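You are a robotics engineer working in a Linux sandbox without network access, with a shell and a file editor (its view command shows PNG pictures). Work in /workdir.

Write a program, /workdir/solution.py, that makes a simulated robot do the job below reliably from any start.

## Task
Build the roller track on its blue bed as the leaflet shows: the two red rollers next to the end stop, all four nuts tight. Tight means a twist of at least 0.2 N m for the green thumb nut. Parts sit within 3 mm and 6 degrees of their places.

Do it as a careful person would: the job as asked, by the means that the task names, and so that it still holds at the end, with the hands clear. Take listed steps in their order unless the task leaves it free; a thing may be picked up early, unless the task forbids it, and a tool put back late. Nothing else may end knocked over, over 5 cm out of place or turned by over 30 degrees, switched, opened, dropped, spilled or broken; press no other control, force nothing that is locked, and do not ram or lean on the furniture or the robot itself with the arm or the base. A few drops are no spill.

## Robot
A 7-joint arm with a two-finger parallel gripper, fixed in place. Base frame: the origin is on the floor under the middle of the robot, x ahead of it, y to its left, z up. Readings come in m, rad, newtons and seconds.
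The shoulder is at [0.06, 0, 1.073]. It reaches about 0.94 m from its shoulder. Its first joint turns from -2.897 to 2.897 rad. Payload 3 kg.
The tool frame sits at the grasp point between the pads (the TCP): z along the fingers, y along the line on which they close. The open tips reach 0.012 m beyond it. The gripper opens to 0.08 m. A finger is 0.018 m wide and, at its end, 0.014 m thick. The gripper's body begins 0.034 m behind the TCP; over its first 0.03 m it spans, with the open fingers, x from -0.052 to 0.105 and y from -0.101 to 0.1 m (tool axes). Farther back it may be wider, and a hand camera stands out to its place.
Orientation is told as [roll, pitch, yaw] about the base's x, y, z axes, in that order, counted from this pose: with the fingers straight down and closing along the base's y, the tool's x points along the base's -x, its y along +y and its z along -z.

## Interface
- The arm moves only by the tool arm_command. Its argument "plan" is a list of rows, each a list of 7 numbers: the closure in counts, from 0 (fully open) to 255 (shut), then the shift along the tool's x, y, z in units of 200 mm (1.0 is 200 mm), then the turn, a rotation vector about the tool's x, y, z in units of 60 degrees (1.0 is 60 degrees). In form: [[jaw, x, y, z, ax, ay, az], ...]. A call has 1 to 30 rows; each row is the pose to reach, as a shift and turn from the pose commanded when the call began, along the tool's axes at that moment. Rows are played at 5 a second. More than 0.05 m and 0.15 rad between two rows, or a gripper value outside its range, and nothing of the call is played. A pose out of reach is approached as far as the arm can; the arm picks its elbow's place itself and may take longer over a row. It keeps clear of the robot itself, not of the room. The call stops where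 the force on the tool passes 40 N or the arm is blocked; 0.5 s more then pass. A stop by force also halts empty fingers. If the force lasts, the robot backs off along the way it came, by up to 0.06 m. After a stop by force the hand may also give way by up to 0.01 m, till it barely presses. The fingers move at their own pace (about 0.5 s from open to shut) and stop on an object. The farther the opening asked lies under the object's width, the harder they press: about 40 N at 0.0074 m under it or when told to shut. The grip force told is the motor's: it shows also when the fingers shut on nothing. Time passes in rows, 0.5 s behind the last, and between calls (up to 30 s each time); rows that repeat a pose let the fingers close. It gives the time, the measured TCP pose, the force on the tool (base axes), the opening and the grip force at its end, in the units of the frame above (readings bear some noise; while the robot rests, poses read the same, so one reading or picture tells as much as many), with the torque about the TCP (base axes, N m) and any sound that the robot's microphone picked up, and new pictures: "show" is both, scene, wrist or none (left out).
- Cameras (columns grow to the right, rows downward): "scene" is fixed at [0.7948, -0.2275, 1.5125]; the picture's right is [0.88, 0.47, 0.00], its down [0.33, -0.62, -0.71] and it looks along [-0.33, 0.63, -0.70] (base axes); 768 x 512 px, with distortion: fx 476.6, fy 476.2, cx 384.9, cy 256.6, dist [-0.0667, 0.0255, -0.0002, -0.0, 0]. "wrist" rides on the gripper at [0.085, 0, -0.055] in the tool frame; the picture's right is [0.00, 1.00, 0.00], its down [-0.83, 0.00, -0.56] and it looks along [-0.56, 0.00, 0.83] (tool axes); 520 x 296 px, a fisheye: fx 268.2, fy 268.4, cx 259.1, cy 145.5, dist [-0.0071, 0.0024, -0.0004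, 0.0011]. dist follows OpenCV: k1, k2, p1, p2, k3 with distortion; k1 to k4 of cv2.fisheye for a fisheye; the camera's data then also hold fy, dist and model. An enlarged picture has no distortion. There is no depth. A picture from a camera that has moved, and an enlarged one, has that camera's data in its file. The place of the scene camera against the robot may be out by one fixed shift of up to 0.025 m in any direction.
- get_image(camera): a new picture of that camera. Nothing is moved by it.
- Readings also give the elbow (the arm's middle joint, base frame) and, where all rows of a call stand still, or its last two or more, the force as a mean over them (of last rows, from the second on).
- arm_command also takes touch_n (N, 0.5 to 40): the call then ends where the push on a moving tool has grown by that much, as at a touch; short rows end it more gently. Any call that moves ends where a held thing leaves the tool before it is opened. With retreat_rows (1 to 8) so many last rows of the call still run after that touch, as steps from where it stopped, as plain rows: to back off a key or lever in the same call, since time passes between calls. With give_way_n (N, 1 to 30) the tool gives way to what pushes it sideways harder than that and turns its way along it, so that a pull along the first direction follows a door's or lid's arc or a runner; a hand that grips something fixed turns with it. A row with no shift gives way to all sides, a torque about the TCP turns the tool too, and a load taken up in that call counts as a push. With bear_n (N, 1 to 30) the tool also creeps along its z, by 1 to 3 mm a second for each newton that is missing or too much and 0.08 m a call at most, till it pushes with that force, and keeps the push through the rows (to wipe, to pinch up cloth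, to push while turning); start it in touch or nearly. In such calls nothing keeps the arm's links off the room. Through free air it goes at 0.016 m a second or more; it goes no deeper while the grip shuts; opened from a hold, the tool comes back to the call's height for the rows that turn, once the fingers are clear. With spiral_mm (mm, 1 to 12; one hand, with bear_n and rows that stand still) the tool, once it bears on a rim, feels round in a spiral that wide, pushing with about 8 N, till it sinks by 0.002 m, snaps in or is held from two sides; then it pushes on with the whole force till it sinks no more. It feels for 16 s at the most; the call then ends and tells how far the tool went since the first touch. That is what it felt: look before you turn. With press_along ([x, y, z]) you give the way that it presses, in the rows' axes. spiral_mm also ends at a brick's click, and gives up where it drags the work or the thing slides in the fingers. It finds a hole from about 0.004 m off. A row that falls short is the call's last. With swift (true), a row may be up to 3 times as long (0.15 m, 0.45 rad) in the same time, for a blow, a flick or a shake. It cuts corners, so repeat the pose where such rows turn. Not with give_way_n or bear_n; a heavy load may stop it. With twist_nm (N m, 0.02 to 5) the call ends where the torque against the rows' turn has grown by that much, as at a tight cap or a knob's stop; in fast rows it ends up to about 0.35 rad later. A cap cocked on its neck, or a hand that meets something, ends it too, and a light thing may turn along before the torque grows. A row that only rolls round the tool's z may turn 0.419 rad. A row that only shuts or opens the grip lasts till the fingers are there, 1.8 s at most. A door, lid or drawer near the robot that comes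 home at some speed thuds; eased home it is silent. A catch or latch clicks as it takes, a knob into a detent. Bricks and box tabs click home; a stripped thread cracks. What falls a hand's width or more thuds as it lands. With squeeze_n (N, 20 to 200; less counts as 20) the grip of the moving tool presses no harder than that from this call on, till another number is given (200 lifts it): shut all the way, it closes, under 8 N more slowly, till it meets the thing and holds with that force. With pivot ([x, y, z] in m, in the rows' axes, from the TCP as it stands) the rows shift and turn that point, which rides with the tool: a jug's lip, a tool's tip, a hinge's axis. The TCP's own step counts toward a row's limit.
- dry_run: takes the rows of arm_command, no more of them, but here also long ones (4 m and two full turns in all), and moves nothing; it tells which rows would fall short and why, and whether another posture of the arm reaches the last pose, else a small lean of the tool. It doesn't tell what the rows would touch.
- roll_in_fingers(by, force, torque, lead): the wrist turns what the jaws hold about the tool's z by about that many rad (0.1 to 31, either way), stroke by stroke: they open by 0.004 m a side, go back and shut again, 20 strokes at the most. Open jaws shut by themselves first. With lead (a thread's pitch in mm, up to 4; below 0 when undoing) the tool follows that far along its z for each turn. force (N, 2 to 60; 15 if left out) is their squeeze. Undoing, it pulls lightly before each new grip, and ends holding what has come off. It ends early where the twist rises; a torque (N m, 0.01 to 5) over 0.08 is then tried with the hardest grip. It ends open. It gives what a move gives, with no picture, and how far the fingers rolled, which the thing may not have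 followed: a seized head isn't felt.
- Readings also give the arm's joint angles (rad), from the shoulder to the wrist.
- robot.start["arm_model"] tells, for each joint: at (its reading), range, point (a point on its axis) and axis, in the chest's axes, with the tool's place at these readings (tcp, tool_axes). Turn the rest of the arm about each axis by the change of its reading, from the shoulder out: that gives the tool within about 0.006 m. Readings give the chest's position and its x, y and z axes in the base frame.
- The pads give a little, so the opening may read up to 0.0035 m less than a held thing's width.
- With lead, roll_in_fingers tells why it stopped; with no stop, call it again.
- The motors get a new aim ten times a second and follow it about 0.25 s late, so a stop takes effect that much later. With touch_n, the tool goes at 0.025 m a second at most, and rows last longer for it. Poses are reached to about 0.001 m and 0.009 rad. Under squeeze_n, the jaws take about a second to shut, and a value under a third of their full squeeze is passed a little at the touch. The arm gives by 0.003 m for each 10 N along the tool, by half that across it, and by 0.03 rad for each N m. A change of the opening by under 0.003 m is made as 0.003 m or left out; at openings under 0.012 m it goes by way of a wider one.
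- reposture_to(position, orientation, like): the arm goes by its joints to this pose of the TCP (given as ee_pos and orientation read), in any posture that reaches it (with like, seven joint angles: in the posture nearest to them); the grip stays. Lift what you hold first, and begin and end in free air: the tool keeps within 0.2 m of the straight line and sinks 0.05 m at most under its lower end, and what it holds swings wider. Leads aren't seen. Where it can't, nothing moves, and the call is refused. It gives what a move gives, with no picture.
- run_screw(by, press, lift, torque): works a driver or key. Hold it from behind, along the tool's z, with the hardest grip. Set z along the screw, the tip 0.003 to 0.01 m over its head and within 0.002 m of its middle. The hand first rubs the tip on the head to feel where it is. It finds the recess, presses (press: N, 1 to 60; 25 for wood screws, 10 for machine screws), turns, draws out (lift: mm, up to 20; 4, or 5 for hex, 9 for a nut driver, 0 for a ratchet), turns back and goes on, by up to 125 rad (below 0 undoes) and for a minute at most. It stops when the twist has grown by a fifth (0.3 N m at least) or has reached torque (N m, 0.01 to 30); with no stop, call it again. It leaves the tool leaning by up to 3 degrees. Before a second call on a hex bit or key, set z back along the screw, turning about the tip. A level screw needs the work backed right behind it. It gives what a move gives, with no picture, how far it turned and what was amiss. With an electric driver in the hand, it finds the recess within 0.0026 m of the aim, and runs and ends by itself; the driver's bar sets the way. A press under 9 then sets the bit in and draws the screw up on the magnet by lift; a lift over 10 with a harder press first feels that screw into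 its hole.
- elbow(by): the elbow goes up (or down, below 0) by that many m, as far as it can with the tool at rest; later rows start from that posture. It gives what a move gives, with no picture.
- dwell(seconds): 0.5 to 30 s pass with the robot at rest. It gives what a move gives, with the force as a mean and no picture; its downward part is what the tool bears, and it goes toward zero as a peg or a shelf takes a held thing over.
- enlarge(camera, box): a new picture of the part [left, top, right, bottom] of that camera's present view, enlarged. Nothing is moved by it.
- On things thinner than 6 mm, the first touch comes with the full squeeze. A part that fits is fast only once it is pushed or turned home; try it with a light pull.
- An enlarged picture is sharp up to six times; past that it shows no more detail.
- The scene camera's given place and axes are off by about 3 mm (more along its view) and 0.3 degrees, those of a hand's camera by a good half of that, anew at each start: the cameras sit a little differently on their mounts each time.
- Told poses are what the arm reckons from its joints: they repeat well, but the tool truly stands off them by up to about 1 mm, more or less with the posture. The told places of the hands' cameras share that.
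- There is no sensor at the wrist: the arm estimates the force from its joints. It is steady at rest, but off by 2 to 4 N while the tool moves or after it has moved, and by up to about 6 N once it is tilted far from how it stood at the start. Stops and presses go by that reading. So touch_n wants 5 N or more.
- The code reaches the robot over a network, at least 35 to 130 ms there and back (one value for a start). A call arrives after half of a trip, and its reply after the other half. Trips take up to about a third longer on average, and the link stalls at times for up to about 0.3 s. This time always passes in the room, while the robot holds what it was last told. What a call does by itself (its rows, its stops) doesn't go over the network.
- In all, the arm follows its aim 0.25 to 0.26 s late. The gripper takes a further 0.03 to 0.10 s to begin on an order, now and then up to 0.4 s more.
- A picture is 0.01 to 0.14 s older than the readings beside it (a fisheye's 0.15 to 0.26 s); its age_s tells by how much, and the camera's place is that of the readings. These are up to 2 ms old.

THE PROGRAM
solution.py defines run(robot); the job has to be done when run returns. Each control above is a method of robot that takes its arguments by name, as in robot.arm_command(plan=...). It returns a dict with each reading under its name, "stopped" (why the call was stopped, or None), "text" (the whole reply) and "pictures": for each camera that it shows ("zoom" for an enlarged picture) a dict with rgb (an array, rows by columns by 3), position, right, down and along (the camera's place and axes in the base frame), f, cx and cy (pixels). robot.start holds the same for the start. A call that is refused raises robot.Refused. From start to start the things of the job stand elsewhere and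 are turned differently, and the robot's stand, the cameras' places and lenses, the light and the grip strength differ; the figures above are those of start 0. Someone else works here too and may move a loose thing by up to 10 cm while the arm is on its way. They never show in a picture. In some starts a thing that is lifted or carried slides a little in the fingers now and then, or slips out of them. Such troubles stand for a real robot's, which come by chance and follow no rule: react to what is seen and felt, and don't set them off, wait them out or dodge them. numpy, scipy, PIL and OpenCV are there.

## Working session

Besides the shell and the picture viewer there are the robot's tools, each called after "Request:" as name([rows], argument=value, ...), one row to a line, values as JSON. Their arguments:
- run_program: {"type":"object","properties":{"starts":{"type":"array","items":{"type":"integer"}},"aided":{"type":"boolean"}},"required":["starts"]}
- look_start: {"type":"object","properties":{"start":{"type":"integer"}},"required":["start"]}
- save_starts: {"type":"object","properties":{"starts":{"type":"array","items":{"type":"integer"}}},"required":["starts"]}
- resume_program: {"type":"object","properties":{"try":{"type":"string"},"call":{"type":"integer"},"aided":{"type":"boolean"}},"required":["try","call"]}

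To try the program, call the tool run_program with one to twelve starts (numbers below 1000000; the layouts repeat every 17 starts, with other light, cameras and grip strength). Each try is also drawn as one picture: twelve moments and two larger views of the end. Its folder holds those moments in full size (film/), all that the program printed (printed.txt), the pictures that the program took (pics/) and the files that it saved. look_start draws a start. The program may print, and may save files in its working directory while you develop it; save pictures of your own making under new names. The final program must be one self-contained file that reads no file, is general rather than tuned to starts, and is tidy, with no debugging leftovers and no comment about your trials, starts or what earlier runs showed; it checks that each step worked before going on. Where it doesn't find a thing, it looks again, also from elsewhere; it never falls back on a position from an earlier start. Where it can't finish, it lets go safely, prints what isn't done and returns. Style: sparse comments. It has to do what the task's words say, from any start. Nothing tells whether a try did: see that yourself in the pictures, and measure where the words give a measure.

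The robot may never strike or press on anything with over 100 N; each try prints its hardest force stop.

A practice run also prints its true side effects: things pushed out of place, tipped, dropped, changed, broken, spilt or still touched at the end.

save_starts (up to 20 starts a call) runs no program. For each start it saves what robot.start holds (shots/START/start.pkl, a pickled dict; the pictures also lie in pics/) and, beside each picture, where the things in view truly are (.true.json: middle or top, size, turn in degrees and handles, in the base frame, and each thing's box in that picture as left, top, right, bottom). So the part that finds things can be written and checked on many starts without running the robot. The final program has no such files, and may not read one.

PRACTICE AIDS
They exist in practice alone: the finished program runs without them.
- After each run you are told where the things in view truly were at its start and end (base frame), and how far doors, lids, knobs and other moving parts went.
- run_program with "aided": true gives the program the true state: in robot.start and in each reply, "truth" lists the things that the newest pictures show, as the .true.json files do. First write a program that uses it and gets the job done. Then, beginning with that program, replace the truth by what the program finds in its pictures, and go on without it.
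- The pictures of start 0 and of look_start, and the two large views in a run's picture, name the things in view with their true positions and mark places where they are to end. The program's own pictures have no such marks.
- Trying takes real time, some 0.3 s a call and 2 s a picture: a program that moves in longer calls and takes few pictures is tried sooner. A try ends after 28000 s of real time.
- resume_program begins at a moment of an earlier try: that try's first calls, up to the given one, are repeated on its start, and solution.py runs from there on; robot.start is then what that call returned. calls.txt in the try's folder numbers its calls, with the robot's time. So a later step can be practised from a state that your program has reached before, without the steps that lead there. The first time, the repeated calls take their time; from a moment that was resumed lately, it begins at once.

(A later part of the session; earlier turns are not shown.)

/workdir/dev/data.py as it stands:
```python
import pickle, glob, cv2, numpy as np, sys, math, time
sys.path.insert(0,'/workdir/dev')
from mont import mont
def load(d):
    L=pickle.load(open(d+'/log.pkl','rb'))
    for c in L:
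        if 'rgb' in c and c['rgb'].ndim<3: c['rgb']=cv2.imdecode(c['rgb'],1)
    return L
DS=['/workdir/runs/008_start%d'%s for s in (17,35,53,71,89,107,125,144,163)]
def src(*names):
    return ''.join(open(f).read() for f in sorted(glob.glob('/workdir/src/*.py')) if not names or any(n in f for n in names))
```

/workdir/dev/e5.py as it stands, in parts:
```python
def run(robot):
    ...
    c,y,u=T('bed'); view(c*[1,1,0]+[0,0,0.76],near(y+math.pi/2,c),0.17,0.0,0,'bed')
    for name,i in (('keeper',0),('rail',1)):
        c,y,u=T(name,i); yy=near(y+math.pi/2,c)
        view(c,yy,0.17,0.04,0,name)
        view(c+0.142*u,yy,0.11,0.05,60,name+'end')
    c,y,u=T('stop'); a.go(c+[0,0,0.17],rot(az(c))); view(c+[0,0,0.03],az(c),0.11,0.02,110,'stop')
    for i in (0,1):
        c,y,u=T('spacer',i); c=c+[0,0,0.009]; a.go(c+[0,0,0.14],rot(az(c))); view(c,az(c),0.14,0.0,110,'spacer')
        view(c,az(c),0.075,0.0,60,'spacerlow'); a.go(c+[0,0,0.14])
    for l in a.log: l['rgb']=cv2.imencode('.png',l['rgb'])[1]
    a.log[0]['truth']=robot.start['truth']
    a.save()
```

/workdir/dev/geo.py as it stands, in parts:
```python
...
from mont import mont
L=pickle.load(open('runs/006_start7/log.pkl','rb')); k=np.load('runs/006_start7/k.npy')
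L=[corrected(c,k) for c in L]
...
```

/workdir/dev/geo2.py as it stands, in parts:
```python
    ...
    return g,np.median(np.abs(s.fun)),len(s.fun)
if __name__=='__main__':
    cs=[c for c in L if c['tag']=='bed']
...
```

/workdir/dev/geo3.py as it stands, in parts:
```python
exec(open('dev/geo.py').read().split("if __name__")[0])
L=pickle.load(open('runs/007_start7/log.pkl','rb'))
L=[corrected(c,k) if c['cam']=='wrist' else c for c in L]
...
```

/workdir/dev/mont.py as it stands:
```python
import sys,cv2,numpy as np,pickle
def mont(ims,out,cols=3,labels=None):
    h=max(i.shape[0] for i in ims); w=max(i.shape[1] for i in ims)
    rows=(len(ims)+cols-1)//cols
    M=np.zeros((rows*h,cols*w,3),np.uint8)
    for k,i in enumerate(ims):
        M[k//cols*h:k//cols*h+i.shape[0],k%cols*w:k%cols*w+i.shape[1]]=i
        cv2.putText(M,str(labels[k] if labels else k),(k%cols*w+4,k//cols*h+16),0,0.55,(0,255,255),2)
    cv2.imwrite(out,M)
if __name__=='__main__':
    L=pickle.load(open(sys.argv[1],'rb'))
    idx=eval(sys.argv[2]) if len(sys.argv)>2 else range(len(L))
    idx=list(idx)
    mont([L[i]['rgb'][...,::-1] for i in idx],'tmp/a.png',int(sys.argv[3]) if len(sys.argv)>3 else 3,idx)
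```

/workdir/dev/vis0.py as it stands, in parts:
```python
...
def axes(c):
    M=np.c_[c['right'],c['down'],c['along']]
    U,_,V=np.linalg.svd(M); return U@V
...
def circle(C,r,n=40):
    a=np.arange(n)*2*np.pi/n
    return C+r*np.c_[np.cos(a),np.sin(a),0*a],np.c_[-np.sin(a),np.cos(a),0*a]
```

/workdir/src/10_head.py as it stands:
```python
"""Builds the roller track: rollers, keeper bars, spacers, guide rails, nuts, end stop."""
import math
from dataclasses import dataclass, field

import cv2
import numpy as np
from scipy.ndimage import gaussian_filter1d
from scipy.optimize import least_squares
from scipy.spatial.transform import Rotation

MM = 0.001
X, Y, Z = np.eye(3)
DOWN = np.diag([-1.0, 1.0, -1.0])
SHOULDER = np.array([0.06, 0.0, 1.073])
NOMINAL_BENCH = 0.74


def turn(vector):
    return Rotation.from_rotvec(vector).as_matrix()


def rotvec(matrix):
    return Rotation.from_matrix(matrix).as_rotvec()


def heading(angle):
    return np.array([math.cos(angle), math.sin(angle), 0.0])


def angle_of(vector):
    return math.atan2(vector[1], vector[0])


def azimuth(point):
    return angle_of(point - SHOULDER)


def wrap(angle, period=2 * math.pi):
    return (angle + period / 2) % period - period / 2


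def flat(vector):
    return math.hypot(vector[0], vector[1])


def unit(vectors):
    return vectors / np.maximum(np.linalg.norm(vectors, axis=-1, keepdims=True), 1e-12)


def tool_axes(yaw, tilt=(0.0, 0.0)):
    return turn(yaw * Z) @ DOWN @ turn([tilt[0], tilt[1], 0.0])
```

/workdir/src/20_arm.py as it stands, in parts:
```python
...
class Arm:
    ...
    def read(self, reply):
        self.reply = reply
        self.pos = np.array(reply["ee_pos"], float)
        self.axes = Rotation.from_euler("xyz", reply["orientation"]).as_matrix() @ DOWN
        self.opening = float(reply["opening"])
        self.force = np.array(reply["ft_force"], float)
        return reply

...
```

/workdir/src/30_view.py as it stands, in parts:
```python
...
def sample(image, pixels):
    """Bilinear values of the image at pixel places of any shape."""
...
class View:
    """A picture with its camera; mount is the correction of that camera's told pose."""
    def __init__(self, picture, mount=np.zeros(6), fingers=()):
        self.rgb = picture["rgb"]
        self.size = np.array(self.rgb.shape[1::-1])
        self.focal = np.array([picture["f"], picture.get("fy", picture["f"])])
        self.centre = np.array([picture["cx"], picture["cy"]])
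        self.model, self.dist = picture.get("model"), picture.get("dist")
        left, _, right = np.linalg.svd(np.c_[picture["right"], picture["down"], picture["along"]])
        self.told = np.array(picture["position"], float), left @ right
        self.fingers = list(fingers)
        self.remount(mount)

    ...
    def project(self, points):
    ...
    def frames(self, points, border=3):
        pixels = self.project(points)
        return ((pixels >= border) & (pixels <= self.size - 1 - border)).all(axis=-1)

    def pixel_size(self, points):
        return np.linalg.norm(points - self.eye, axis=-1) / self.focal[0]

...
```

View /workdir/tmp/a.png

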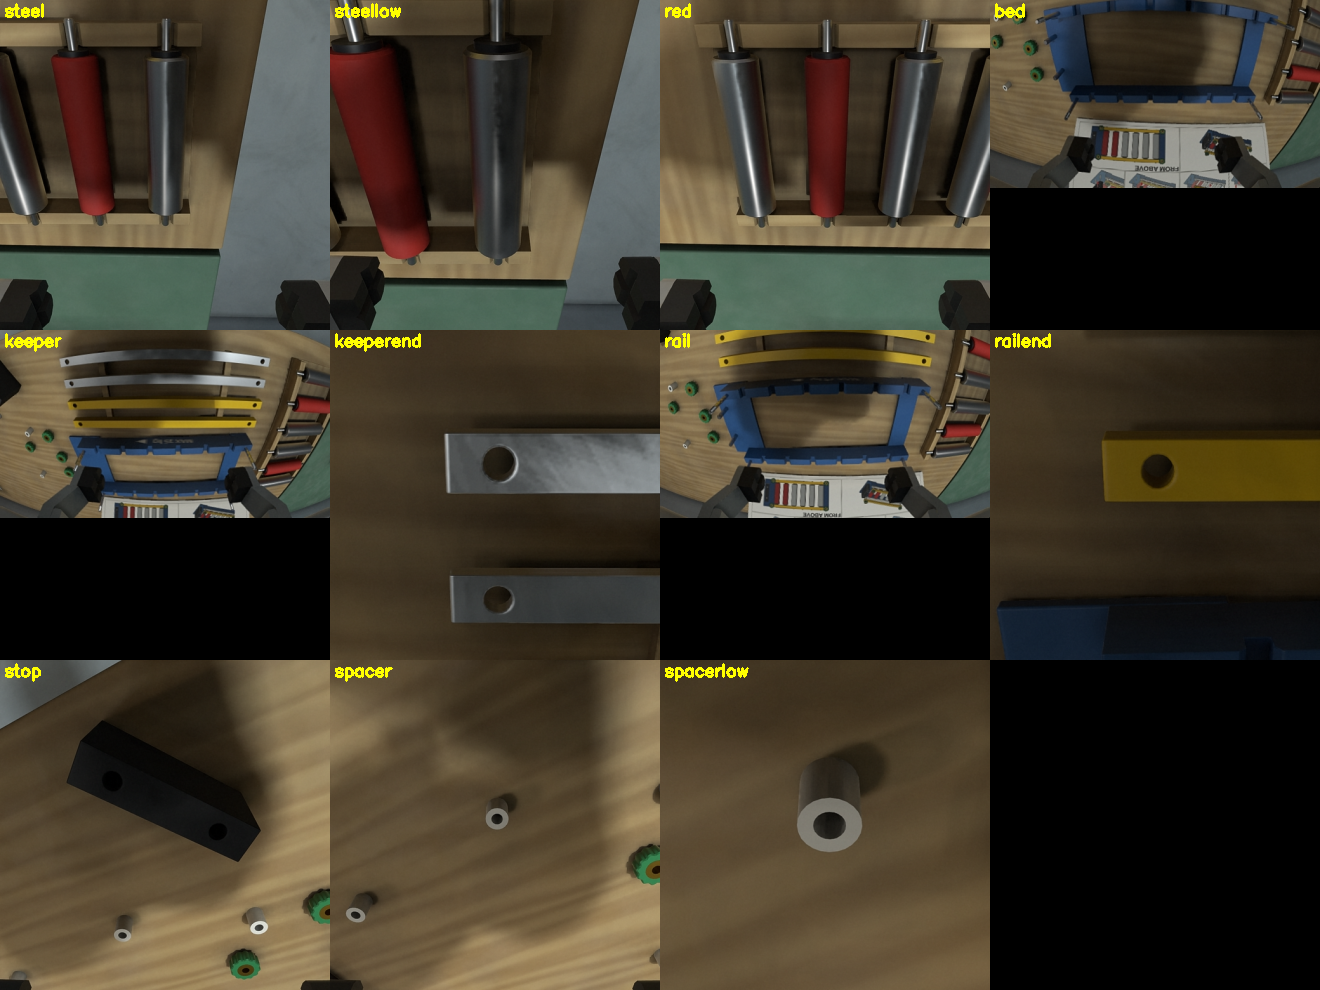

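```bash
cd /workdir; cat > src/40_shapes.py <<'EOF'

# ---------------------------------------------------------------- shapes (given in mm)

def line(start, end):
    start, end = np.array(start) * MM, np.array(end) * MM
    count = max(2, round(np.linalg.norm(end - start) / MM))
    points = start + (np.arange(count)[:, None] + 0.5) / count * (end - start)
    return np.c_[points, np.tile(unit(end - start), (count, 1))]


def ring(centre, radius, axis=2):
    angles = np.linspace(0, 2 * math.pi, max(28, round(7 * radius)), endpoint=False)[:, None]
    first, second = np.eye(3)[[(axis + 1) % 3, (axis + 2) % 3]]
    points = (np.array(centre) + radius * (np.cos(angles) * first + np.sin(angles) * second)) * MM
    return np.c_[points, np.cos(angles) * second - np.sin(angles) * first]


class Solid:
    """A box or, with an axis, the cylinder that fits in it."""

    def __init__(self, low, high, axis=None):
        self.low, self.high = np.sort([low, high], axis=0) * MM
        self.centre, self.half = (self.low + self.high) / 2, (self.high - self.low) / 2
        self.axis = axis
        if axis is not None:
            self.across, self.radius = 1 - np.eye(3)[axis], self.half[axis - 1]

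    def hides(self, eye, points, grow):
        rays = points - eye
        with np.errstate(all="ignore"):
            first, second = (self.low - grow - eye) / rays, (self.high + grow - eye) / rays
            near, far = np.minimum(first, second).max(axis=1), np.maximum(first, second).min(axis=1)
            if self.axis is not None:
                offset, rays = (eye - self.centre) * self.across, rays * self.across
                square, middle = (rays ** 2).sum(axis=1), -rays @ offset
                root = np.sqrt(middle ** 2 - square * (offset @ offset - (self.radius + grow) ** 2))
                near, far = np.maximum(near, (middle - root) / square), np.minimum(far, (middle + root) / square)
            return (near < far) & (near < 1) & (far > 0)

    def creases(self):
        low, high = self.low / MM, self.high / MM
        if self.axis is not None:
            ends = [np.where(self.across, self.centre / MM, end) for end in (low, high)]
            return [ring(end, self.radius / MM, self.axis) for end in ends]
        corners = list(itertools.product(*zip(low, high)))
        return [line(a, b) for a, b in itertools.combinations(corners, 2) if np.count_nonzero(np.subtract(a, b)) == 1]

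    def flanks(self, eye):
        """The two lines along which a cylinder turns away from the eye."""
        along, toward = 1 - self.across, (eye - self.centre) * self.across
        near = min(self.radius / np.linalg.norm(toward), 1.0)
        sideways = np.cross(along, unit(toward)) * math.sqrt(1 - near ** 2)
        middles = [self.centre + self.radius * (near * unit(toward) + sign * sideways) for sign in (1, -1)]
        return [line((middle - along * self.half) / MM, (middle + along * self.half) / MM) for middle in middles]

    def skin(self, spacing):
        steps = [np.linspace(-half, half, 1 + math.ceil(2 * half / spacing)) for half in self.half]
        faces = [np.stack(np.meshgrid(*[s[[0, -1]] if k == axis else s for k, s in enumerate(steps)]), -1).reshape(-1, 3)
                 for axis in range(3)]
        points = np.vstack(faces)
        if self.axis is not None:
            radii = np.linalg.norm(points * self.across, axis=1, keepdims=True)
            points = np.where(self.across, points * self.radius / np.maximum(radii, self.radius), points)
        return self.centre + points


def block(length, width, height):
    return Solid((-length / 2, -width / 2, -height / 2), (length / 2, width / 2, height / 2))


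def post(x, y, radius, foot, top):
    return Solid((x - radius, y - radius, foot), (x + radius, y + radius, top), axis=2)


def shaft(radius, start, end):
    return Solid((start, -radius, -radius), (end, radius, radius), axis=0)


def bores(radius, height, places=(0,)):
    return [ring((x, 0, z), radius) for x in places for z in (-height / 2, height / 2)]


class Kind:
    """A sort of thing: its colour, its solids, and the edges by which it is known."""

    def __init__(self, name, colour, solids, marks=(), creased=None):
        self.name, self.colour, self.solids = name, colour, solids
        creases = [edge for solid in (solids if creased is None else creased) for edge in solid.creases()]
        self.edges = np.vstack([np.empty((0, 6)), *marks, *creases])
        self.skin = np.vstack([solid.skin(2 * MM) for solid in solids])
        self.half = solids[0].half


def roller_kind(name, colour):
    body, caps, axle = shaft(14, -56, 56), shaft(11, -59, 59), shaft(3, -76, 76)
    return Kind(name, colour, [body, caps, axle], creased=[caps, axle],
                marks=[ring((x, 0, 0), 13.5, axis=0) for x in (-56, 56)])


SLOTS = (-115, -69, -23, 23, 69, 115)
STUDS = ((-142, -68), (-142, 68), (142, -68), (142, 68))
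PINS = ((173.2, -30), (173.2, 30))


def bed_kind():
    walls = [Solid((-155, side * 61, 8), (155, side * 75, 38)) for side in (-1, 1)]
    plates = [Solid((-155, -75, 0), (-124, 75, 8)), Solid((124, -75, 0), (187.7, 75, 8))]
    posts = [post(x, y, 3, 38, 86) for x, y in STUDS] + [post(x, y, 4, 8, 37) for x, y in PINS]
    marks = [ring((x, y, z), radius) for x, y in STUDS for z, radius in ((87, 2), (86, 3))]
    marks += [ring((x, y, z), radius) for x, y in PINS for z, radius in ((38, 3), (37, 4))]
    breaks = [-155, *(slot + side * 5.5 for slot in SLOTS for side in (-1, 1)), 155]
    for y in (-75, -61, 61, 75):
        marks += [line((start, y, 38), (end, y, 38)) for start, end in zip(breaks[::2], breaks[1::2])]
        marks += [line((x, y, 8), (x, y, 38)) for x in (-155, 155)] + [line((-124, y, 8), (124, y, 8))]
    for side in (-1, 1):
        marks += [line((x, side * 61, 38), (x, side * 75, 38)) for x in breaks]
        marks += [line((155, side * 75, 8), (187.7, side * 75, 8))]
    marks += [line((x, -y, 8), (x, y, 8)) for x, y in ((-155, 61), (-124, 61), (124, 61), (187.7, 75))]
    return Kind("bed", "blue", walls + plates + posts, marks, creased=[])


BED = bed_kind()
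STEEL = roller_kind("steel roller", "grey")
RED = roller_kind("red roller", "red")
KEEPER = Kind("keeper bar", "grey", [block(310, 14, 6)], bores(3.75, 6, (-142, 142)))
RAIL = Kind("guide rail", "yellow", [block(310, 14, 12)], bores(3.75, 12, (-142, 142)))
SPACER = Kind("spacer", "grey", [post(0, 0, 7, -9, 9)], bores(3.5, 18))
NUT = Kind("thumb nut", "green", [post(0, 0, 12.6, -7, 7)], bores(3.3, 14) + bores(7.5, 14))
STOP = Kind("end stop", "black", [block(100, 22, 60)], bores(4.75, 60, (-30, 30)))
LEAFLET = Kind("leaflet", "grey", [Solid((-215, 0, -1), (215, 307, 0))])
ROLLERS, BARS, RINGS = (STEEL, RED), (KEEPER, RAIL), (SPACER, NUT)


@dataclass(eq=False)
class Part:
    kind: Kind
    pos: np.ndarray
    axes: np.ndarray

    def world(self, points):
        return self.pos + np.asarray(points) @ self.axes.T

    def at(self, *millimetres):
        return self.world(np.array(millimetres) * MM)

    def local(self, points):
        return (points - self.pos) @ self.axes

    def moved(self, twist):
        return Part(self.kind, self.pos + twist[:3], turn(twist[3:]) @ self.axes)

    def hides(self, eye, points, grow):
        eye, points = self.local(eye), self.local(points)
        return np.any([solid.hides(eye, points, grow) for solid in self.kind.solids], axis=0)

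    def outline(self, view, others=(), most=400):
        """The edge points that the view shows, with their directions, in the part's own frame."""
        eye = self.local(view.eye)
        flanks = [edge for solid in self.kind.solids if solid.axis is not None for edge in solid.flanks(eye)]
        edges = np.vstack([self.kind.edges, *flanks])
        points = self.world(edges[:, :3])
        lowest = self.world(self.kind.skin[::7])[:, 2].min()
        edges = edges[view.frames(points, 6) & (points[:, 2] > lowest + 1.5 * MM)]
        edges = edges[~self.hides(view.eye, self.world(edges[:, :3]), -0.25 * MM)]
        for other in (*view.fingers, *others):
            edges = edges[~other.hides(view.eye, self.world(edges[:, :3]), 0.7 * MM)]
        return edges[::1 + len(edges) // most]


def fingers_at(pos, axes, opening):
    """The two fingers, as far as they come into the hand camera's pictures."""
    gap = opening / 2 / MM
    solids = [Solid((-10.5, side * gap, top), (10.5, side * (gap + thick), tip))
              for side in (-1, 1) for top, tip, thick in ((-6, 12.5, 15), (-15, -6, 21), (-34, -15, 27))]
    return Part(Kind("fingers", None, solids, creased=[]), pos, axes)
EOF
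sed -i 's/^import math/import itertools\nimport math/' src/10_head.py
cat > src/50_fit.py <<'EOF'

# ---------------------------------------------------------------- fitting shapes to pictures

def edge_normals(view, part, edges):
    points = part.world(edges[:, :3])
    pixels = view.project(points)
    along = unit(view.project(points + 1e-4 * edges[:, 3:] @ part.axes.T) - pixels)
    return points, pixels, along[:, ::-1] * [1, -1]


def match_edges(view, part, edges, reach):
    """For each model edge point the picture's edge across it: pixel, normal and contrast."""
    points, pixels, normals = edge_normals(view, part, edges)
    reach = max(2.5, reach / np.median(view.pixel_size(points)))
    offsets = np.linspace(-reach - 3, reach + 3, 41)
    step = offsets[1] - offsets[0]
    across = pixels[:, None] + offsets[:, None] * normals[:, None]
    image = view.rgb.astype(np.float32)
    profiles = np.mean([sample(image, across + side * normals[:, None, ::-1] * [1, -1]) for side in (-2, -1, 0, 1, 2)], axis=0)
    slope = np.linalg.norm(gaussian_filter1d(profiles, max(1.0 / step, 0.8), axis=1, order=1), axis=2)
    slope *= 3 / max(step, 0.3) ** 0.5 / step ** 0.5 / (profiles.mean(axis=(1, 2))[:, None] + 12)
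    peaks = (slope[:, 1:-1] >= slope[:, :-2]) & (slope[:, 1:-1] >= slope[:, 2:])
    best = 1 + (np.sqrt(slope[:, 1:-1]) * peaks * np.exp(-(offsets[1:-1] / reach) ** 2)).argmax(axis=1)
    before, peak, after = (slope[np.arange(len(best)), best + k] for k in (-1, 0, 1))
    offset = offsets[best] + step * np.clip(0.5 * (before - after) / np.minimum(before - 2 * peak + after, -1e-9), -1, 1)
    return pixels + offset[:, None] * normals, normals, peak


def edge_evidence(view, part, edges, twists, blur):
    """How well the picture's edges follow the outline after each of the twists."""
    points, _, normals = edge_normals(view, part, edges)
    blur = max(0.8, blur / np.median(view.pixel_size(points)))
    image = cv2.GaussianBlur(view.rgb.astype(np.float32), (0, 0), blur)
    down, right = np.gradient(image, axis=(0, 1)) * (2.5 * blur / (image.mean(axis=2, keepdims=True) + 12))
    tensor = np.dstack([(right * right).sum(axis=2), (right * down).sum(axis=2), (down * down).sum(axis=2)])
    places = points + twists[:, None, :3] + np.cross(twists[:, None, 3:], points - part.pos)
    found = sample(tensor.astype(np.float32), view.project(places))
    across = (found * np.c_[normals[:, 0] ** 2, 2 * normals.prod(axis=1), normals[:, 1] ** 2]).sum(axis=2)
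    along = found[..., 0] + found[..., 2] - across
    strength = np.maximum(np.sqrt(np.maximum(across, 0)) - np.sqrt(np.maximum(along, 0)), 0)
    return (strength / (strength + 0.25)).sum(axis=1)


def freedoms(shift, spin=(0, 0, 0), axes=np.eye(3)):
    """The twists, one to a row, by which a pose may be off: mm along and degrees about the axes."""
    twists = np.zeros((6, 6))
    twists[:3, :3], twists[3:, 3:] = (axes * shift).T * MM, (axes * np.radians(spin)).T
    return twists[np.any(twists, axis=1)]


def fit(part, views, free, others=()):
    """The part moved onto the views' edges, and the share of its outline that they bear out."""
    start = part
    sights = [(view, edges) for view in views if len(edges := part.outline(view, others, 200)) > 10]
    if not sights:
        return part, 0.0
    arms = np.vstack([edges[:, :3] for _, edges in sights]) @ part.axes.T
    sweeps = np.linalg.norm(free[:, None, :3] + np.cross(free[:, None, 3:], arms), axis=2).max(axis=1)
    amounts, ranges = np.zeros(len(free)), 2.0 * sweeps * (sweeps >= np.sort(sweeps)[-3:][0])
    pixel = min(view.pixel_size(part.world(edges[:, :3])).mean() for view, edges in sights)
    finest = max(0.8 * MM, 1.2 * pixel)
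    while ranges.max() > 1.5 * finest:
        step = max(finest, ranges.max() / 6)
        steps = [np.arange(-int(span / step), int(span / step) + 1) * step / max(sweep, 1e-9) for span, sweep in zip(ranges, sweeps)]
        grid = np.array(list(itertools.product(*steps)))
        scores = sum(edge_evidence(view, part, edges, grid @ free, 0.6 * step) for view, edges in sights)
        amounts += grid[(scores * (1 - 0.015 * ((grid + amounts) ** 2).sum(axis=1))).argmax()]
        part, ranges = start.moved(amounts @ free), np.minimum(ranges, 1.4 * step)
    for reach in (2.0, 1.2, 0.8, 0.6):
        rows, misses, scales, contrasts = [], [], [], []
        for view, _ in sights:
            edges = part.outline(view, others)
            if len(edges):
                pixels, normals, contrast = match_edges(view, part, edges, reach * finest)
                points = part.world(edges[:, :3])
                here, size = view.project(points), view.pixel_size(points)
                nudged = view.project(points + 0.01 * (free[:, None, :3] + np.cross(free[:, None, 3:], points - part.pos)))
                rows.append((((nudged - here) * normals).sum(axis=2) * size).T / 0.01)
                misses.append(((pixels - here) * normals).sum(axis=1) * size)
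                scales.append(np.maximum(0.2 * MM, 0.7 * size))
                contrasts.append(contrast)
        if not rows:
            return part, 0.0
        rows, misses, scales, contrasts = map(np.concatenate, (rows, misses, scales, contrasts))
        change = np.zeros(len(free))
        for width in (2.0 * reach, 1.5 * reach, max(reach, 1.0)):
            weights = np.clip(contrasts / 0.3 - 0.15, 0, 1) / (1 + ((misses - rows @ change) / scales / width) ** 2)
            weights *= 0.15 / scales ** 2
            change = np.linalg.solve(rows.T * weights @ rows + np.eye(len(free)), rows.T * weights @ misses - amounts)
        amounts += change
        part = start.moved(amounts @ free)
    return part, float(np.mean((np.abs(misses - rows @ change) < 2 * scales) & (contrasts > 0.1)))
EOF
cat > dev/t_fit.py <<'EOF'
exec(open('/workdir/dev/data.py').read()); exec(src())
np.set_printoptions(precision=2,suppress=True,linewidth=200)
KN={'steel':STEEL,'red':RED,'keeper':KEEPER,'rail':RAIL,'spacer':SPACER,'stop':STOP,'nut':NUT,'bed':BED}
def from_truth(t):
    k=[v for n,v in KN.items() if n in t['name']][0]; y=math.radians(t['yaw']+(90 if k in (STEEL,RED,STOP) else 0)); p=np.array(t['centre'],float)
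    if k is BED: p[2]=.74; p-=0.0162*heading(y)
    return Part(k,p,turn(y*Z))
def mkview(c,k=np.zeros(6)):
    return View(c,k,[fingers_at(c['ee'],c['R'],c['opening'] or .08)] if c.get('cam')=='wrist' else [])
def draw(v,parts,others=(),s=1):
    im=np.ascontiguousarray(np.clip(v.rgb[...,::-1]*(110/max(v.rgb.mean(),40)),0,255).astype(np.uint8))
    if s!=1: im=cv2.resize(im,None,fx=s,fy=s,interpolation=cv2.INTER_CUBIC)
    for p in parts:
        e=p.outline(v,[o for o in others if o is not p],300)
        if not len(e): continue
        px,n,c=match_edges(v,p,e,.6e-3); q=v.project(p.world(e[:,:3]))
        ok=(np.linalg.norm(px-q,axis=1)<2*np.maximum(.2e-3/v.pixel_size(p.world(e[:,:3])),.7))&(c>.1)
        for (x,y),o in zip(q,ok): cv2.circle(im,(int(((x+.5)*s-.5)*16),int(((y+.5)*s-.5)*16)),12,(0,255,0) if o else (0,0,255),-1,cv2.LINE_AA,4)
    return im
if __name__=='__main__':
  rng=np.random.default_rng(0); ims=[]
  for d in DS:
    L=load(d); P=[from_truth(t) for t in L[0]['truth']]; out=[]
    for c in L:
        tag=c.get('tag')
        if tag in ('steel','steellow','red','keeperend','railend','stop','spacer','spacerlow','bed'):
            k=KN[tag.replace('low','').replace('end','')]; v=mkview(c)
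            X_=c.get('X',c['ee']); p=min([p for p in P if p.kind is k],key=lambda p:np.linalg.norm(p.world(k.skin[::9])-X_,axis=1).min())
            if not v.frames(np.array(X_)[None]).all() and k is not BED: continue
            free=freedoms((4,4,0),(0,0,0 if k is SPACER else .6 if k in BARS+(BED,) else 2))
            t=time.time(); R=[fit(p.moved(np.r_[rng.uniform(-2,2,2)*MM,0,0,0,0]),[v],free,[o for o in P if o is not p]) for _ in range(3)]
            pt=p.local(np.array(X_)) if k in BARS else np.zeros(3)
            pos=np.array([r[0].world(pt) for r in R])
            out.append(f"{tag}{np.round((pos[0]-p.world(pt))[:2]*1e3,1)}s{np.ptp(pos,axis=0).max()*1e3:.1f}q{R[0][1]:.2f}")
            if d==DS[1]: im=draw(v,[R[0][0]],P[:0]); ims.append(cv2.resize(im,None,fx=400/520,fy=400/520,interpolation=cv2.INTER_AREA))
    print(d[-3:],' '.join(out).replace('  ',' '),f'{(time.time()-t)/3:.2f}s')
  mont(ims[:9],'/workdir/tmp/a.png',3)
EOF
python3 dev/t_fit.py
```

```text
t17 steel[4.9 0.5]s2.4q0.62 steellow[ 2.7 -1.5]s0.0q0.64 red[ 3.2 -1.7]s0.0q0.79 steel[ 3.4 -1.1]s0.0q0.71 bed[-1.4 -1.3]s0.1q0.75 keeperend[-1. -1.3]s0.1q0.59 railend[-1.6 -0.6]s0.0q0.96 stop[-1.2 -0.6]s0.0q0.65 spacer[-1.9 -0.6]s0.0q0.97 spacerlow[-2. -1.]s0.0q1.00 spacer[-1.5 -0.6]s0.0q0.95 spacerlow[-1.8 -0.4]s0.0q0.99 0.16s
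t35 steel[-0.7 -1.4]s0.7q0.71 steellow[ 0.1 -1.4]s0.0q0.68 red[-1.7 0.1]s0.3q0.83 steel[-2.1 0. ]s0.1q0.75 bed[-2.  0.3]s0.0q0.86 keeperend[-1.4 0.8]s0.0q0.93 railend[-1.  0.2]s0.0q1.00 stop[-1.7 0.3]s0.0q0.91 spacer[-1.4 0.3]s0.0q0.98 spacerlow[-0.6 0.7]s0.0q0.99 spacer[-1.8 0.4]s0.0q0.98 spacerlow[-0.8 0.6]s0.0q1.00 0.13s
t53 steel[ 0.9 -2.5]s0.2q0.57 steellow[ 0.9 -2.2]s0.0q0.59 red[ 1.5 -2.2]s0.0q0.72 steel[ 1.7 -1.4]s0.1q0.59 bed[-0.3 -1.9]s0.0q0.83 keeperend[-0.8 -1.5]s0.0q0.94 railend[-0.5 -2. ]s0.0q0.94 stop[ 0.4 -1.8]s0.0q0.89 spacer[-0.2 -1.2]s0.0q0.87 spacerlow[-0.5 -2.3]s0.0q0.93 spacer[-0.4 -1.1]s0.0q0.86 spacerlow[-0.2 -1.1]s0.0q0.94 0.13s
t71 steel[0.2 1. ]s0.1q0.64 steellow[0.4 0.7]s0.6q0.54 red[-1.4 2.6]s0.0q0.83 steel[-0.9 2.1]s1.3q0.81 bed[1.3 1.5]s0.0q0.82 keeperend[1.9 1.4]s0.0q0.89 railend[-0.5 1.2]s0.0q1.00 stop[2.8 1.1]s0.0q0.99 spacer[2.9 0.6]s0.0q0.97 spacerlow[2.9 0.6]s0.0q1.00 spacer[1.7 2.3]s0.0q0.96 spacerlow[2. 3.3]s0.0q1.00 0.15s
t89 steel[ 0.1 -0.5]s0.0q0.62 steellow[-0.1 -1.3]s0.6q0.63 red[ 0.2 -2.3]s0.1q0.73 steel[ 0.7 -1.5]s0.0q0.73 bed[-1.4 -1. ]s0.0q0.85 keeperend[-0.2 -1.1]s0.0q0.90 railend[-0.3 -1.1]s0.0q1.00 stop[-0.9 -0.9]s0.0q0.98 spacer[-1.3 -1. ]s0.0q0.89 spacerlow[-0.1 -1.3]s0.0q0.97 spacer[-0.6 -1.9]s0.0q0.95 spacerlow[ 0.1 -1.7]s0.0q1.00 0.12s
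107 steel[-1.4 -0.8]s0.4q0.56 steellow[-0.7 -1.1]s0.2q0.60 red[-0.8 -0.4]s0.0q0.69 steel[-0.4 -0.4]s0.1q0.69 bed[-0.5 2.6]s0.0q0.85 keeperend[-1.  2.4]s0.0q0.96 railend[-1.5 0.2]s0.0q1.00 stop[0.6 3.3]s0.0q0.95 spacer[1.2 3. ]s0.0q0.94 spacerlow[1.3 2.9]s0.0q1.00 spacer[0.5 3.7]s0.0q0.99 spacerlow[0.2 3.4]s0.0q1.00 0.10s
125 steel[ 1.8 -1.4]s0.0q0.63 steellow[ 1.1 -1.7]s0.5q0.64 red[ 1.6 -1. ]s0.0q0.76 steel[ 2.2 -0.8]s0.1q0.63 bed[ 0. -2.8]s0.0q0.82 keeperend[ 0.4 -2.7]s0.0q0.95 railend[-0.5 -3.3]s0.0q0.98 stop[ 0. -2.8]s0.0q1.00 spacer[ 0.2 -2.4]s0.0q1.00 spacerlow[ 0.7 -2.1]s0.0q1.00 spacer[-0.1 -3.4]s0.0q0.95 spacerlow[ 0.2 -3. ]s0.0q1.00 0.12s
144 steel[ 0.1 -0.9]s0.1q0.58 steellow[-0.6 -1.2]s0.1q0.62 red[0.3 0.1]s0.0q0.70 steel[-0.1 0.6]s1.1q0.56 bed[ 0.2 -1.6]s0.0q0.83 keeperend[ 0.2 -0.6]s0.0q0.94 railend[ 0.2 -1.3]s0.0q0.94 stop[ 0.4 -1.6]s0.0q0.89 spacer[-0.4 -1.6]s0.0q0.86 spacerlow[ 0. -1.5]s0.0q0.99 spacer[ 0.1 -1.4]s0.0q0.95 spacerlow[ 0.4 -1.7]s0.0q1.00 0.13s
163 steel[ 0.3 -0.7]s0.1q0.65 steellow[ 2.4 -2.1]s2.7q0.67 red[ 1.8 -1.1]s1.5q0.80 steel[ 1.3 -0.4]s0.2q0.79 bed[ 0.2 -3.1]s0.0q0.83 keeperend[-0.5 -1.9]s0.0q0.92 railend[ 0.4 -2.5]s0.0q0.49 stop[-1.9 -2.5]s0.0q0.85 spacer[-0.8 -2.1]s0.0q0.95 spacerlow[-0. -2.1]s0.0q0.98 spacer[-0.6 -1.4]s0.0q0.98 spacerlow[ 0.4 -1.4]s0.0q0.99 0.12s
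```

View /workdir/tmp/a.png

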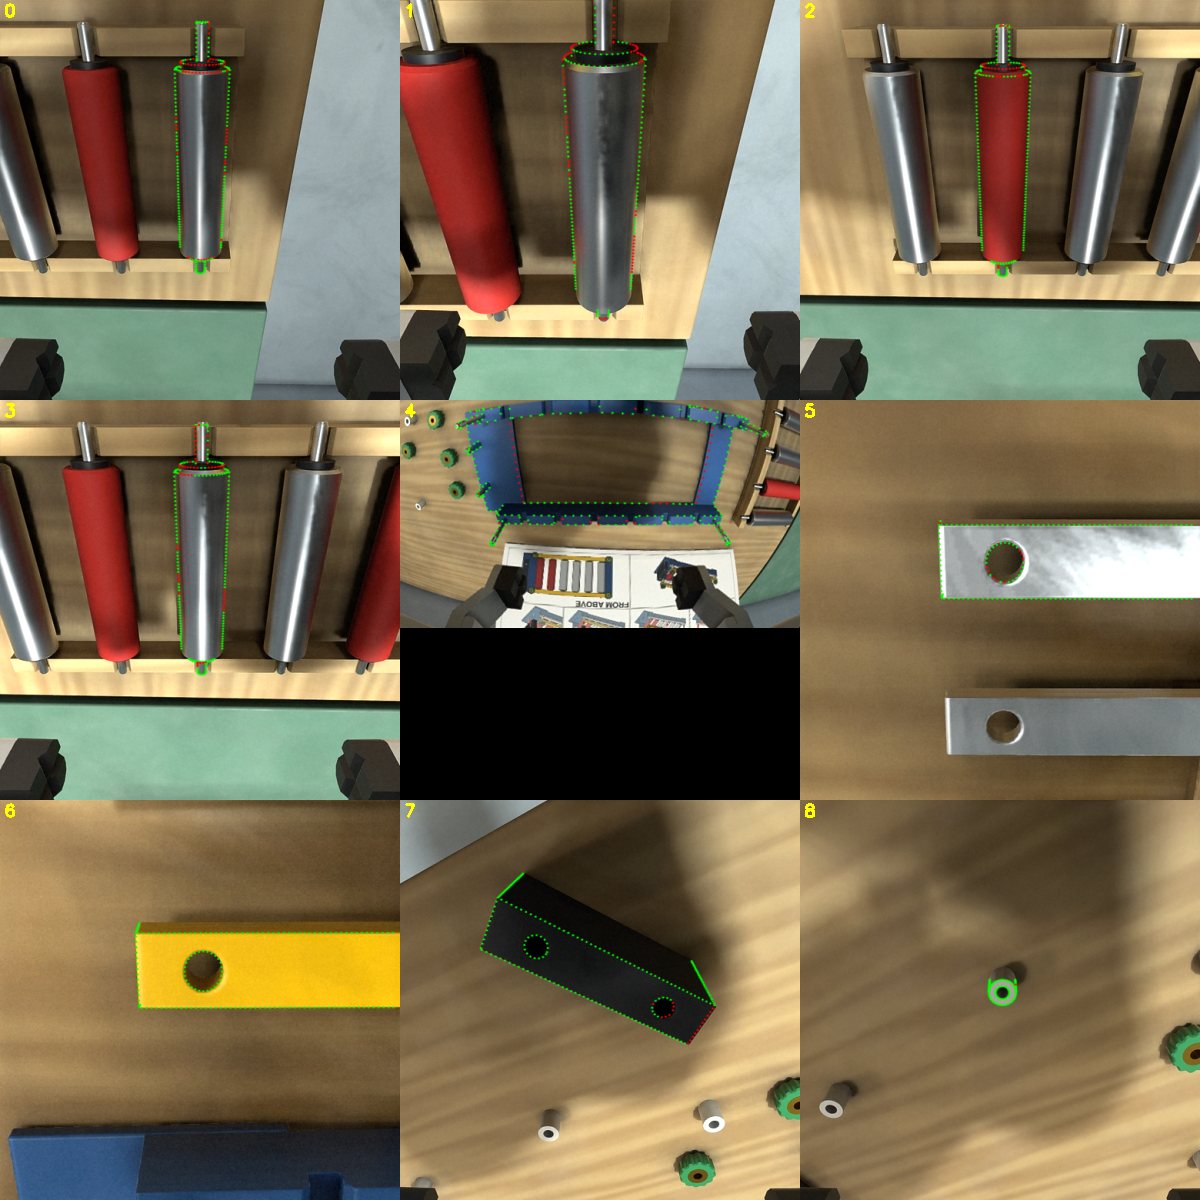

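```bash
cd /workdir; python3 - <<'EOF'
exec(open('/workdir/dev/t_fit.py').read().split("if __name__")[0])
L=pickle.load(open('runs/007_start7/log.pkl','rb')); k=np.load('runs/006_start7/k.npy') if glob.glob('runs/006_start7/k.npy') else np.load('k.npy')
print(k*1e3)
for i,c in enumerate(L): print(i,c.get('tag'),round(c['f']),np.round(c['position'],3),end=' | ')
ims=[]
p=Part(STEEL,np.array([0.0,0.63,0.764]),turn(math.radians(-55)*Z))
for i,c in enumerate(L):
    v=mkview(c,k[:6])
    for q in (p,Part(RED,np.array([0.046,0.663,0.764]),p.axes)):
      for s in (1,-1):
        e=q.local(v.eye)*1e3
        if v.frames(q.at(s*60,0,0)[None]).all() and c['f']>400 and abs(e[1])<40 and abs(e[0]-s*60)<45:
            q2,_=fit(q,[v],freedoms((2,2,0),(0,0,1)))
            gx,gy=np.meshgrid(np.arange(45,85,.1)*s,np.arange(-20,20,.1))
            im=sample(v.rgb,v.project(q2.world(np.dstack([gx,gy,0*gx])*MM)))[...,::-1]
            im=np.ascontiguousarray(np.clip(im*(110/im.mean()),0,255).astype(np.uint8))
            for x in range(50,85,5): cv2.line(im,((x-45)*10,0),((x-45)*10,40),(255,255,0)); cv2.putText(im,str(x),((x-45)*10-8,55),0,.35,(255,255,0))
            for y in range(-15,16,5): cv2.line(im,(370,(y+20)*10),(400,(y+20)*10),(255,255,0))
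            ims.append(im); print('\n',i,s,np.round(e))
mont(ims[:6],'tmp/a.png',3)
EOF
```

```text
[ 0.48 -1.63 -3.79 -2.24 -1.63 -0.93]
0 keeper 866 [0.31 0.3  0.87] | 1 keeper 865 [0.12 0.51 0.87] | 2 keeper 1356 [0.07 0.46 0.87] | 3 bars 368 [0.19 0.38 0.97] | 4 rail 867 [0.34 0.33 0.88] | 5 rail 865 [0.14 0.53 0.88] | 6 rack 368 [-0.01  0.63  1.02] | 7 roller 755 [-0.02  0.61  0.9 ] | 8 roller 755 [0.08 0.68 0.9 ] | 9 roller 780 [-0.05  0.7   0.88] | 10 stop 436 [0.66 0.22 0.94] | 11 stop 438 [0.6  0.23 0.94] | 12 nut 997 [0.6  0.42 0.88] | 13 nut 1359 [0.55 0.39 0.88] | 14 nut 1263 [0.49 0.36 0.88] | 15 finger 3478 [ 0.54 -0.33  1.39] | 16 hand 1196 [ 0.54 -0.33  1.39] | 17 finger 3478 [ 0.54 -0.33  1.39] | 18 hand 1196 [ 0.54 -0.33  1.39] | Traceback (most recent call last):
  File "<stdin>", line 20, in <module>
  File "/workdir/dev/mont.py", line 3, in mont
    h=max(i.shape[0] for i in ims); w=max(i.shape[1] for i in ims)
ValueError: max() iterable argument is empty
```

View /workdir/tmp/a.png

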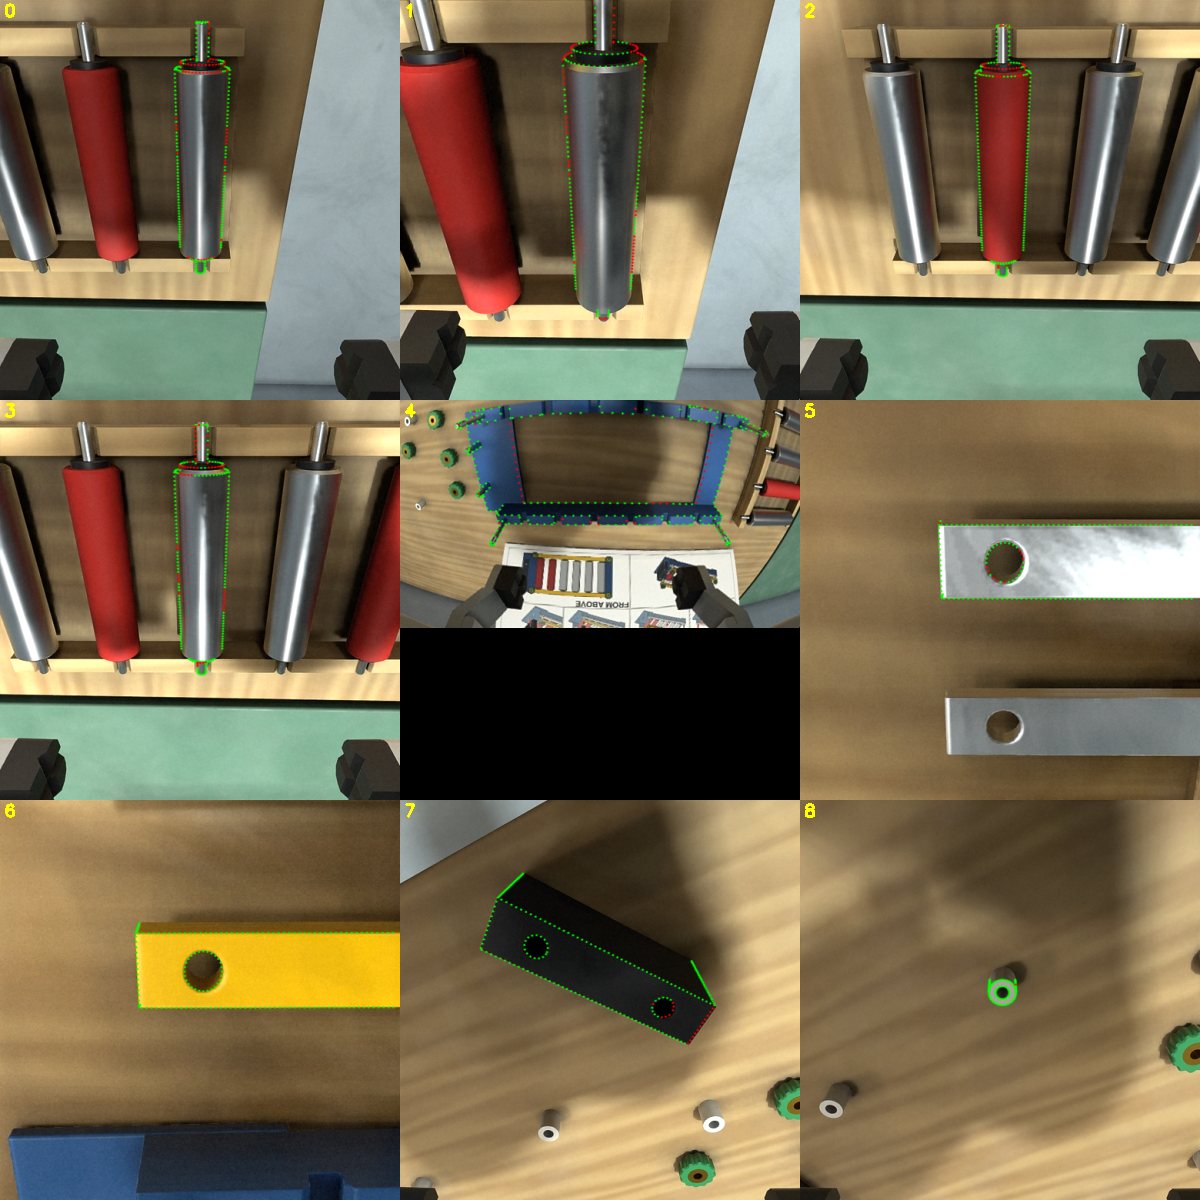

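```bash
cd /workdir; python3 - <<'EOF'
exec(open('/workdir/dev/t_fit.py').read().split("if __name__")[0])
L=pickle.load(open('runs/007_start7/log.pkl','rb')); k=np.load('runs/006_start7/k.npy') if glob.glob('runs/006_start7/k.npy') else np.load('k.npy')
ims=[]
for i,c0 in ((7,(0,0.63)),(8,(0.092,0.695)),(9,(0,0.63))):
    c=L[i]; v=mkview(c,k[:6])
    q=Part(STEEL,np.array([*c0,0.764]),turn(math.radians(-55)*Z))
    q2,sup=fit(q,[v],freedoms((2,2,0),(0,0,1))); print(i,np.round(q.local(v.eye)*1e3),np.round(q.local(q2.pos)*1e3,1),sup)
    gx,gy=np.meshgrid(np.arange(-85,85,.15),np.arange(-20,20,.15))
    im=sample(v.rgb,v.project(q.world(np.dstack([gx,gy,0*gx])*MM)))[...,::-1]
    im=np.ascontiguousarray(np.clip(im*(110/im.mean()),0,255).astype(np.uint8))
    for x in range(-80,85,5): u=int((x+85)/.15); cv2.line(im,(u,0),(u,30),(255,255,0)); cv2.putText(im,str(abs(x)),(u-8,45),0,.35,(255,255,0))
    ims.append(im)
mont(ims,'tmp/a.png',1)
EOF
```

```text
7 [ -1. -31. 137.] [-0.   1.8  0. ] 0.9318181818181818
8 [ -0. -23. 138.] [0.  0.3 0. ] 0.6745562130177515
9 [-87.   3. 121.] [0.8 1.1 0. ] 0.689795918367347
```

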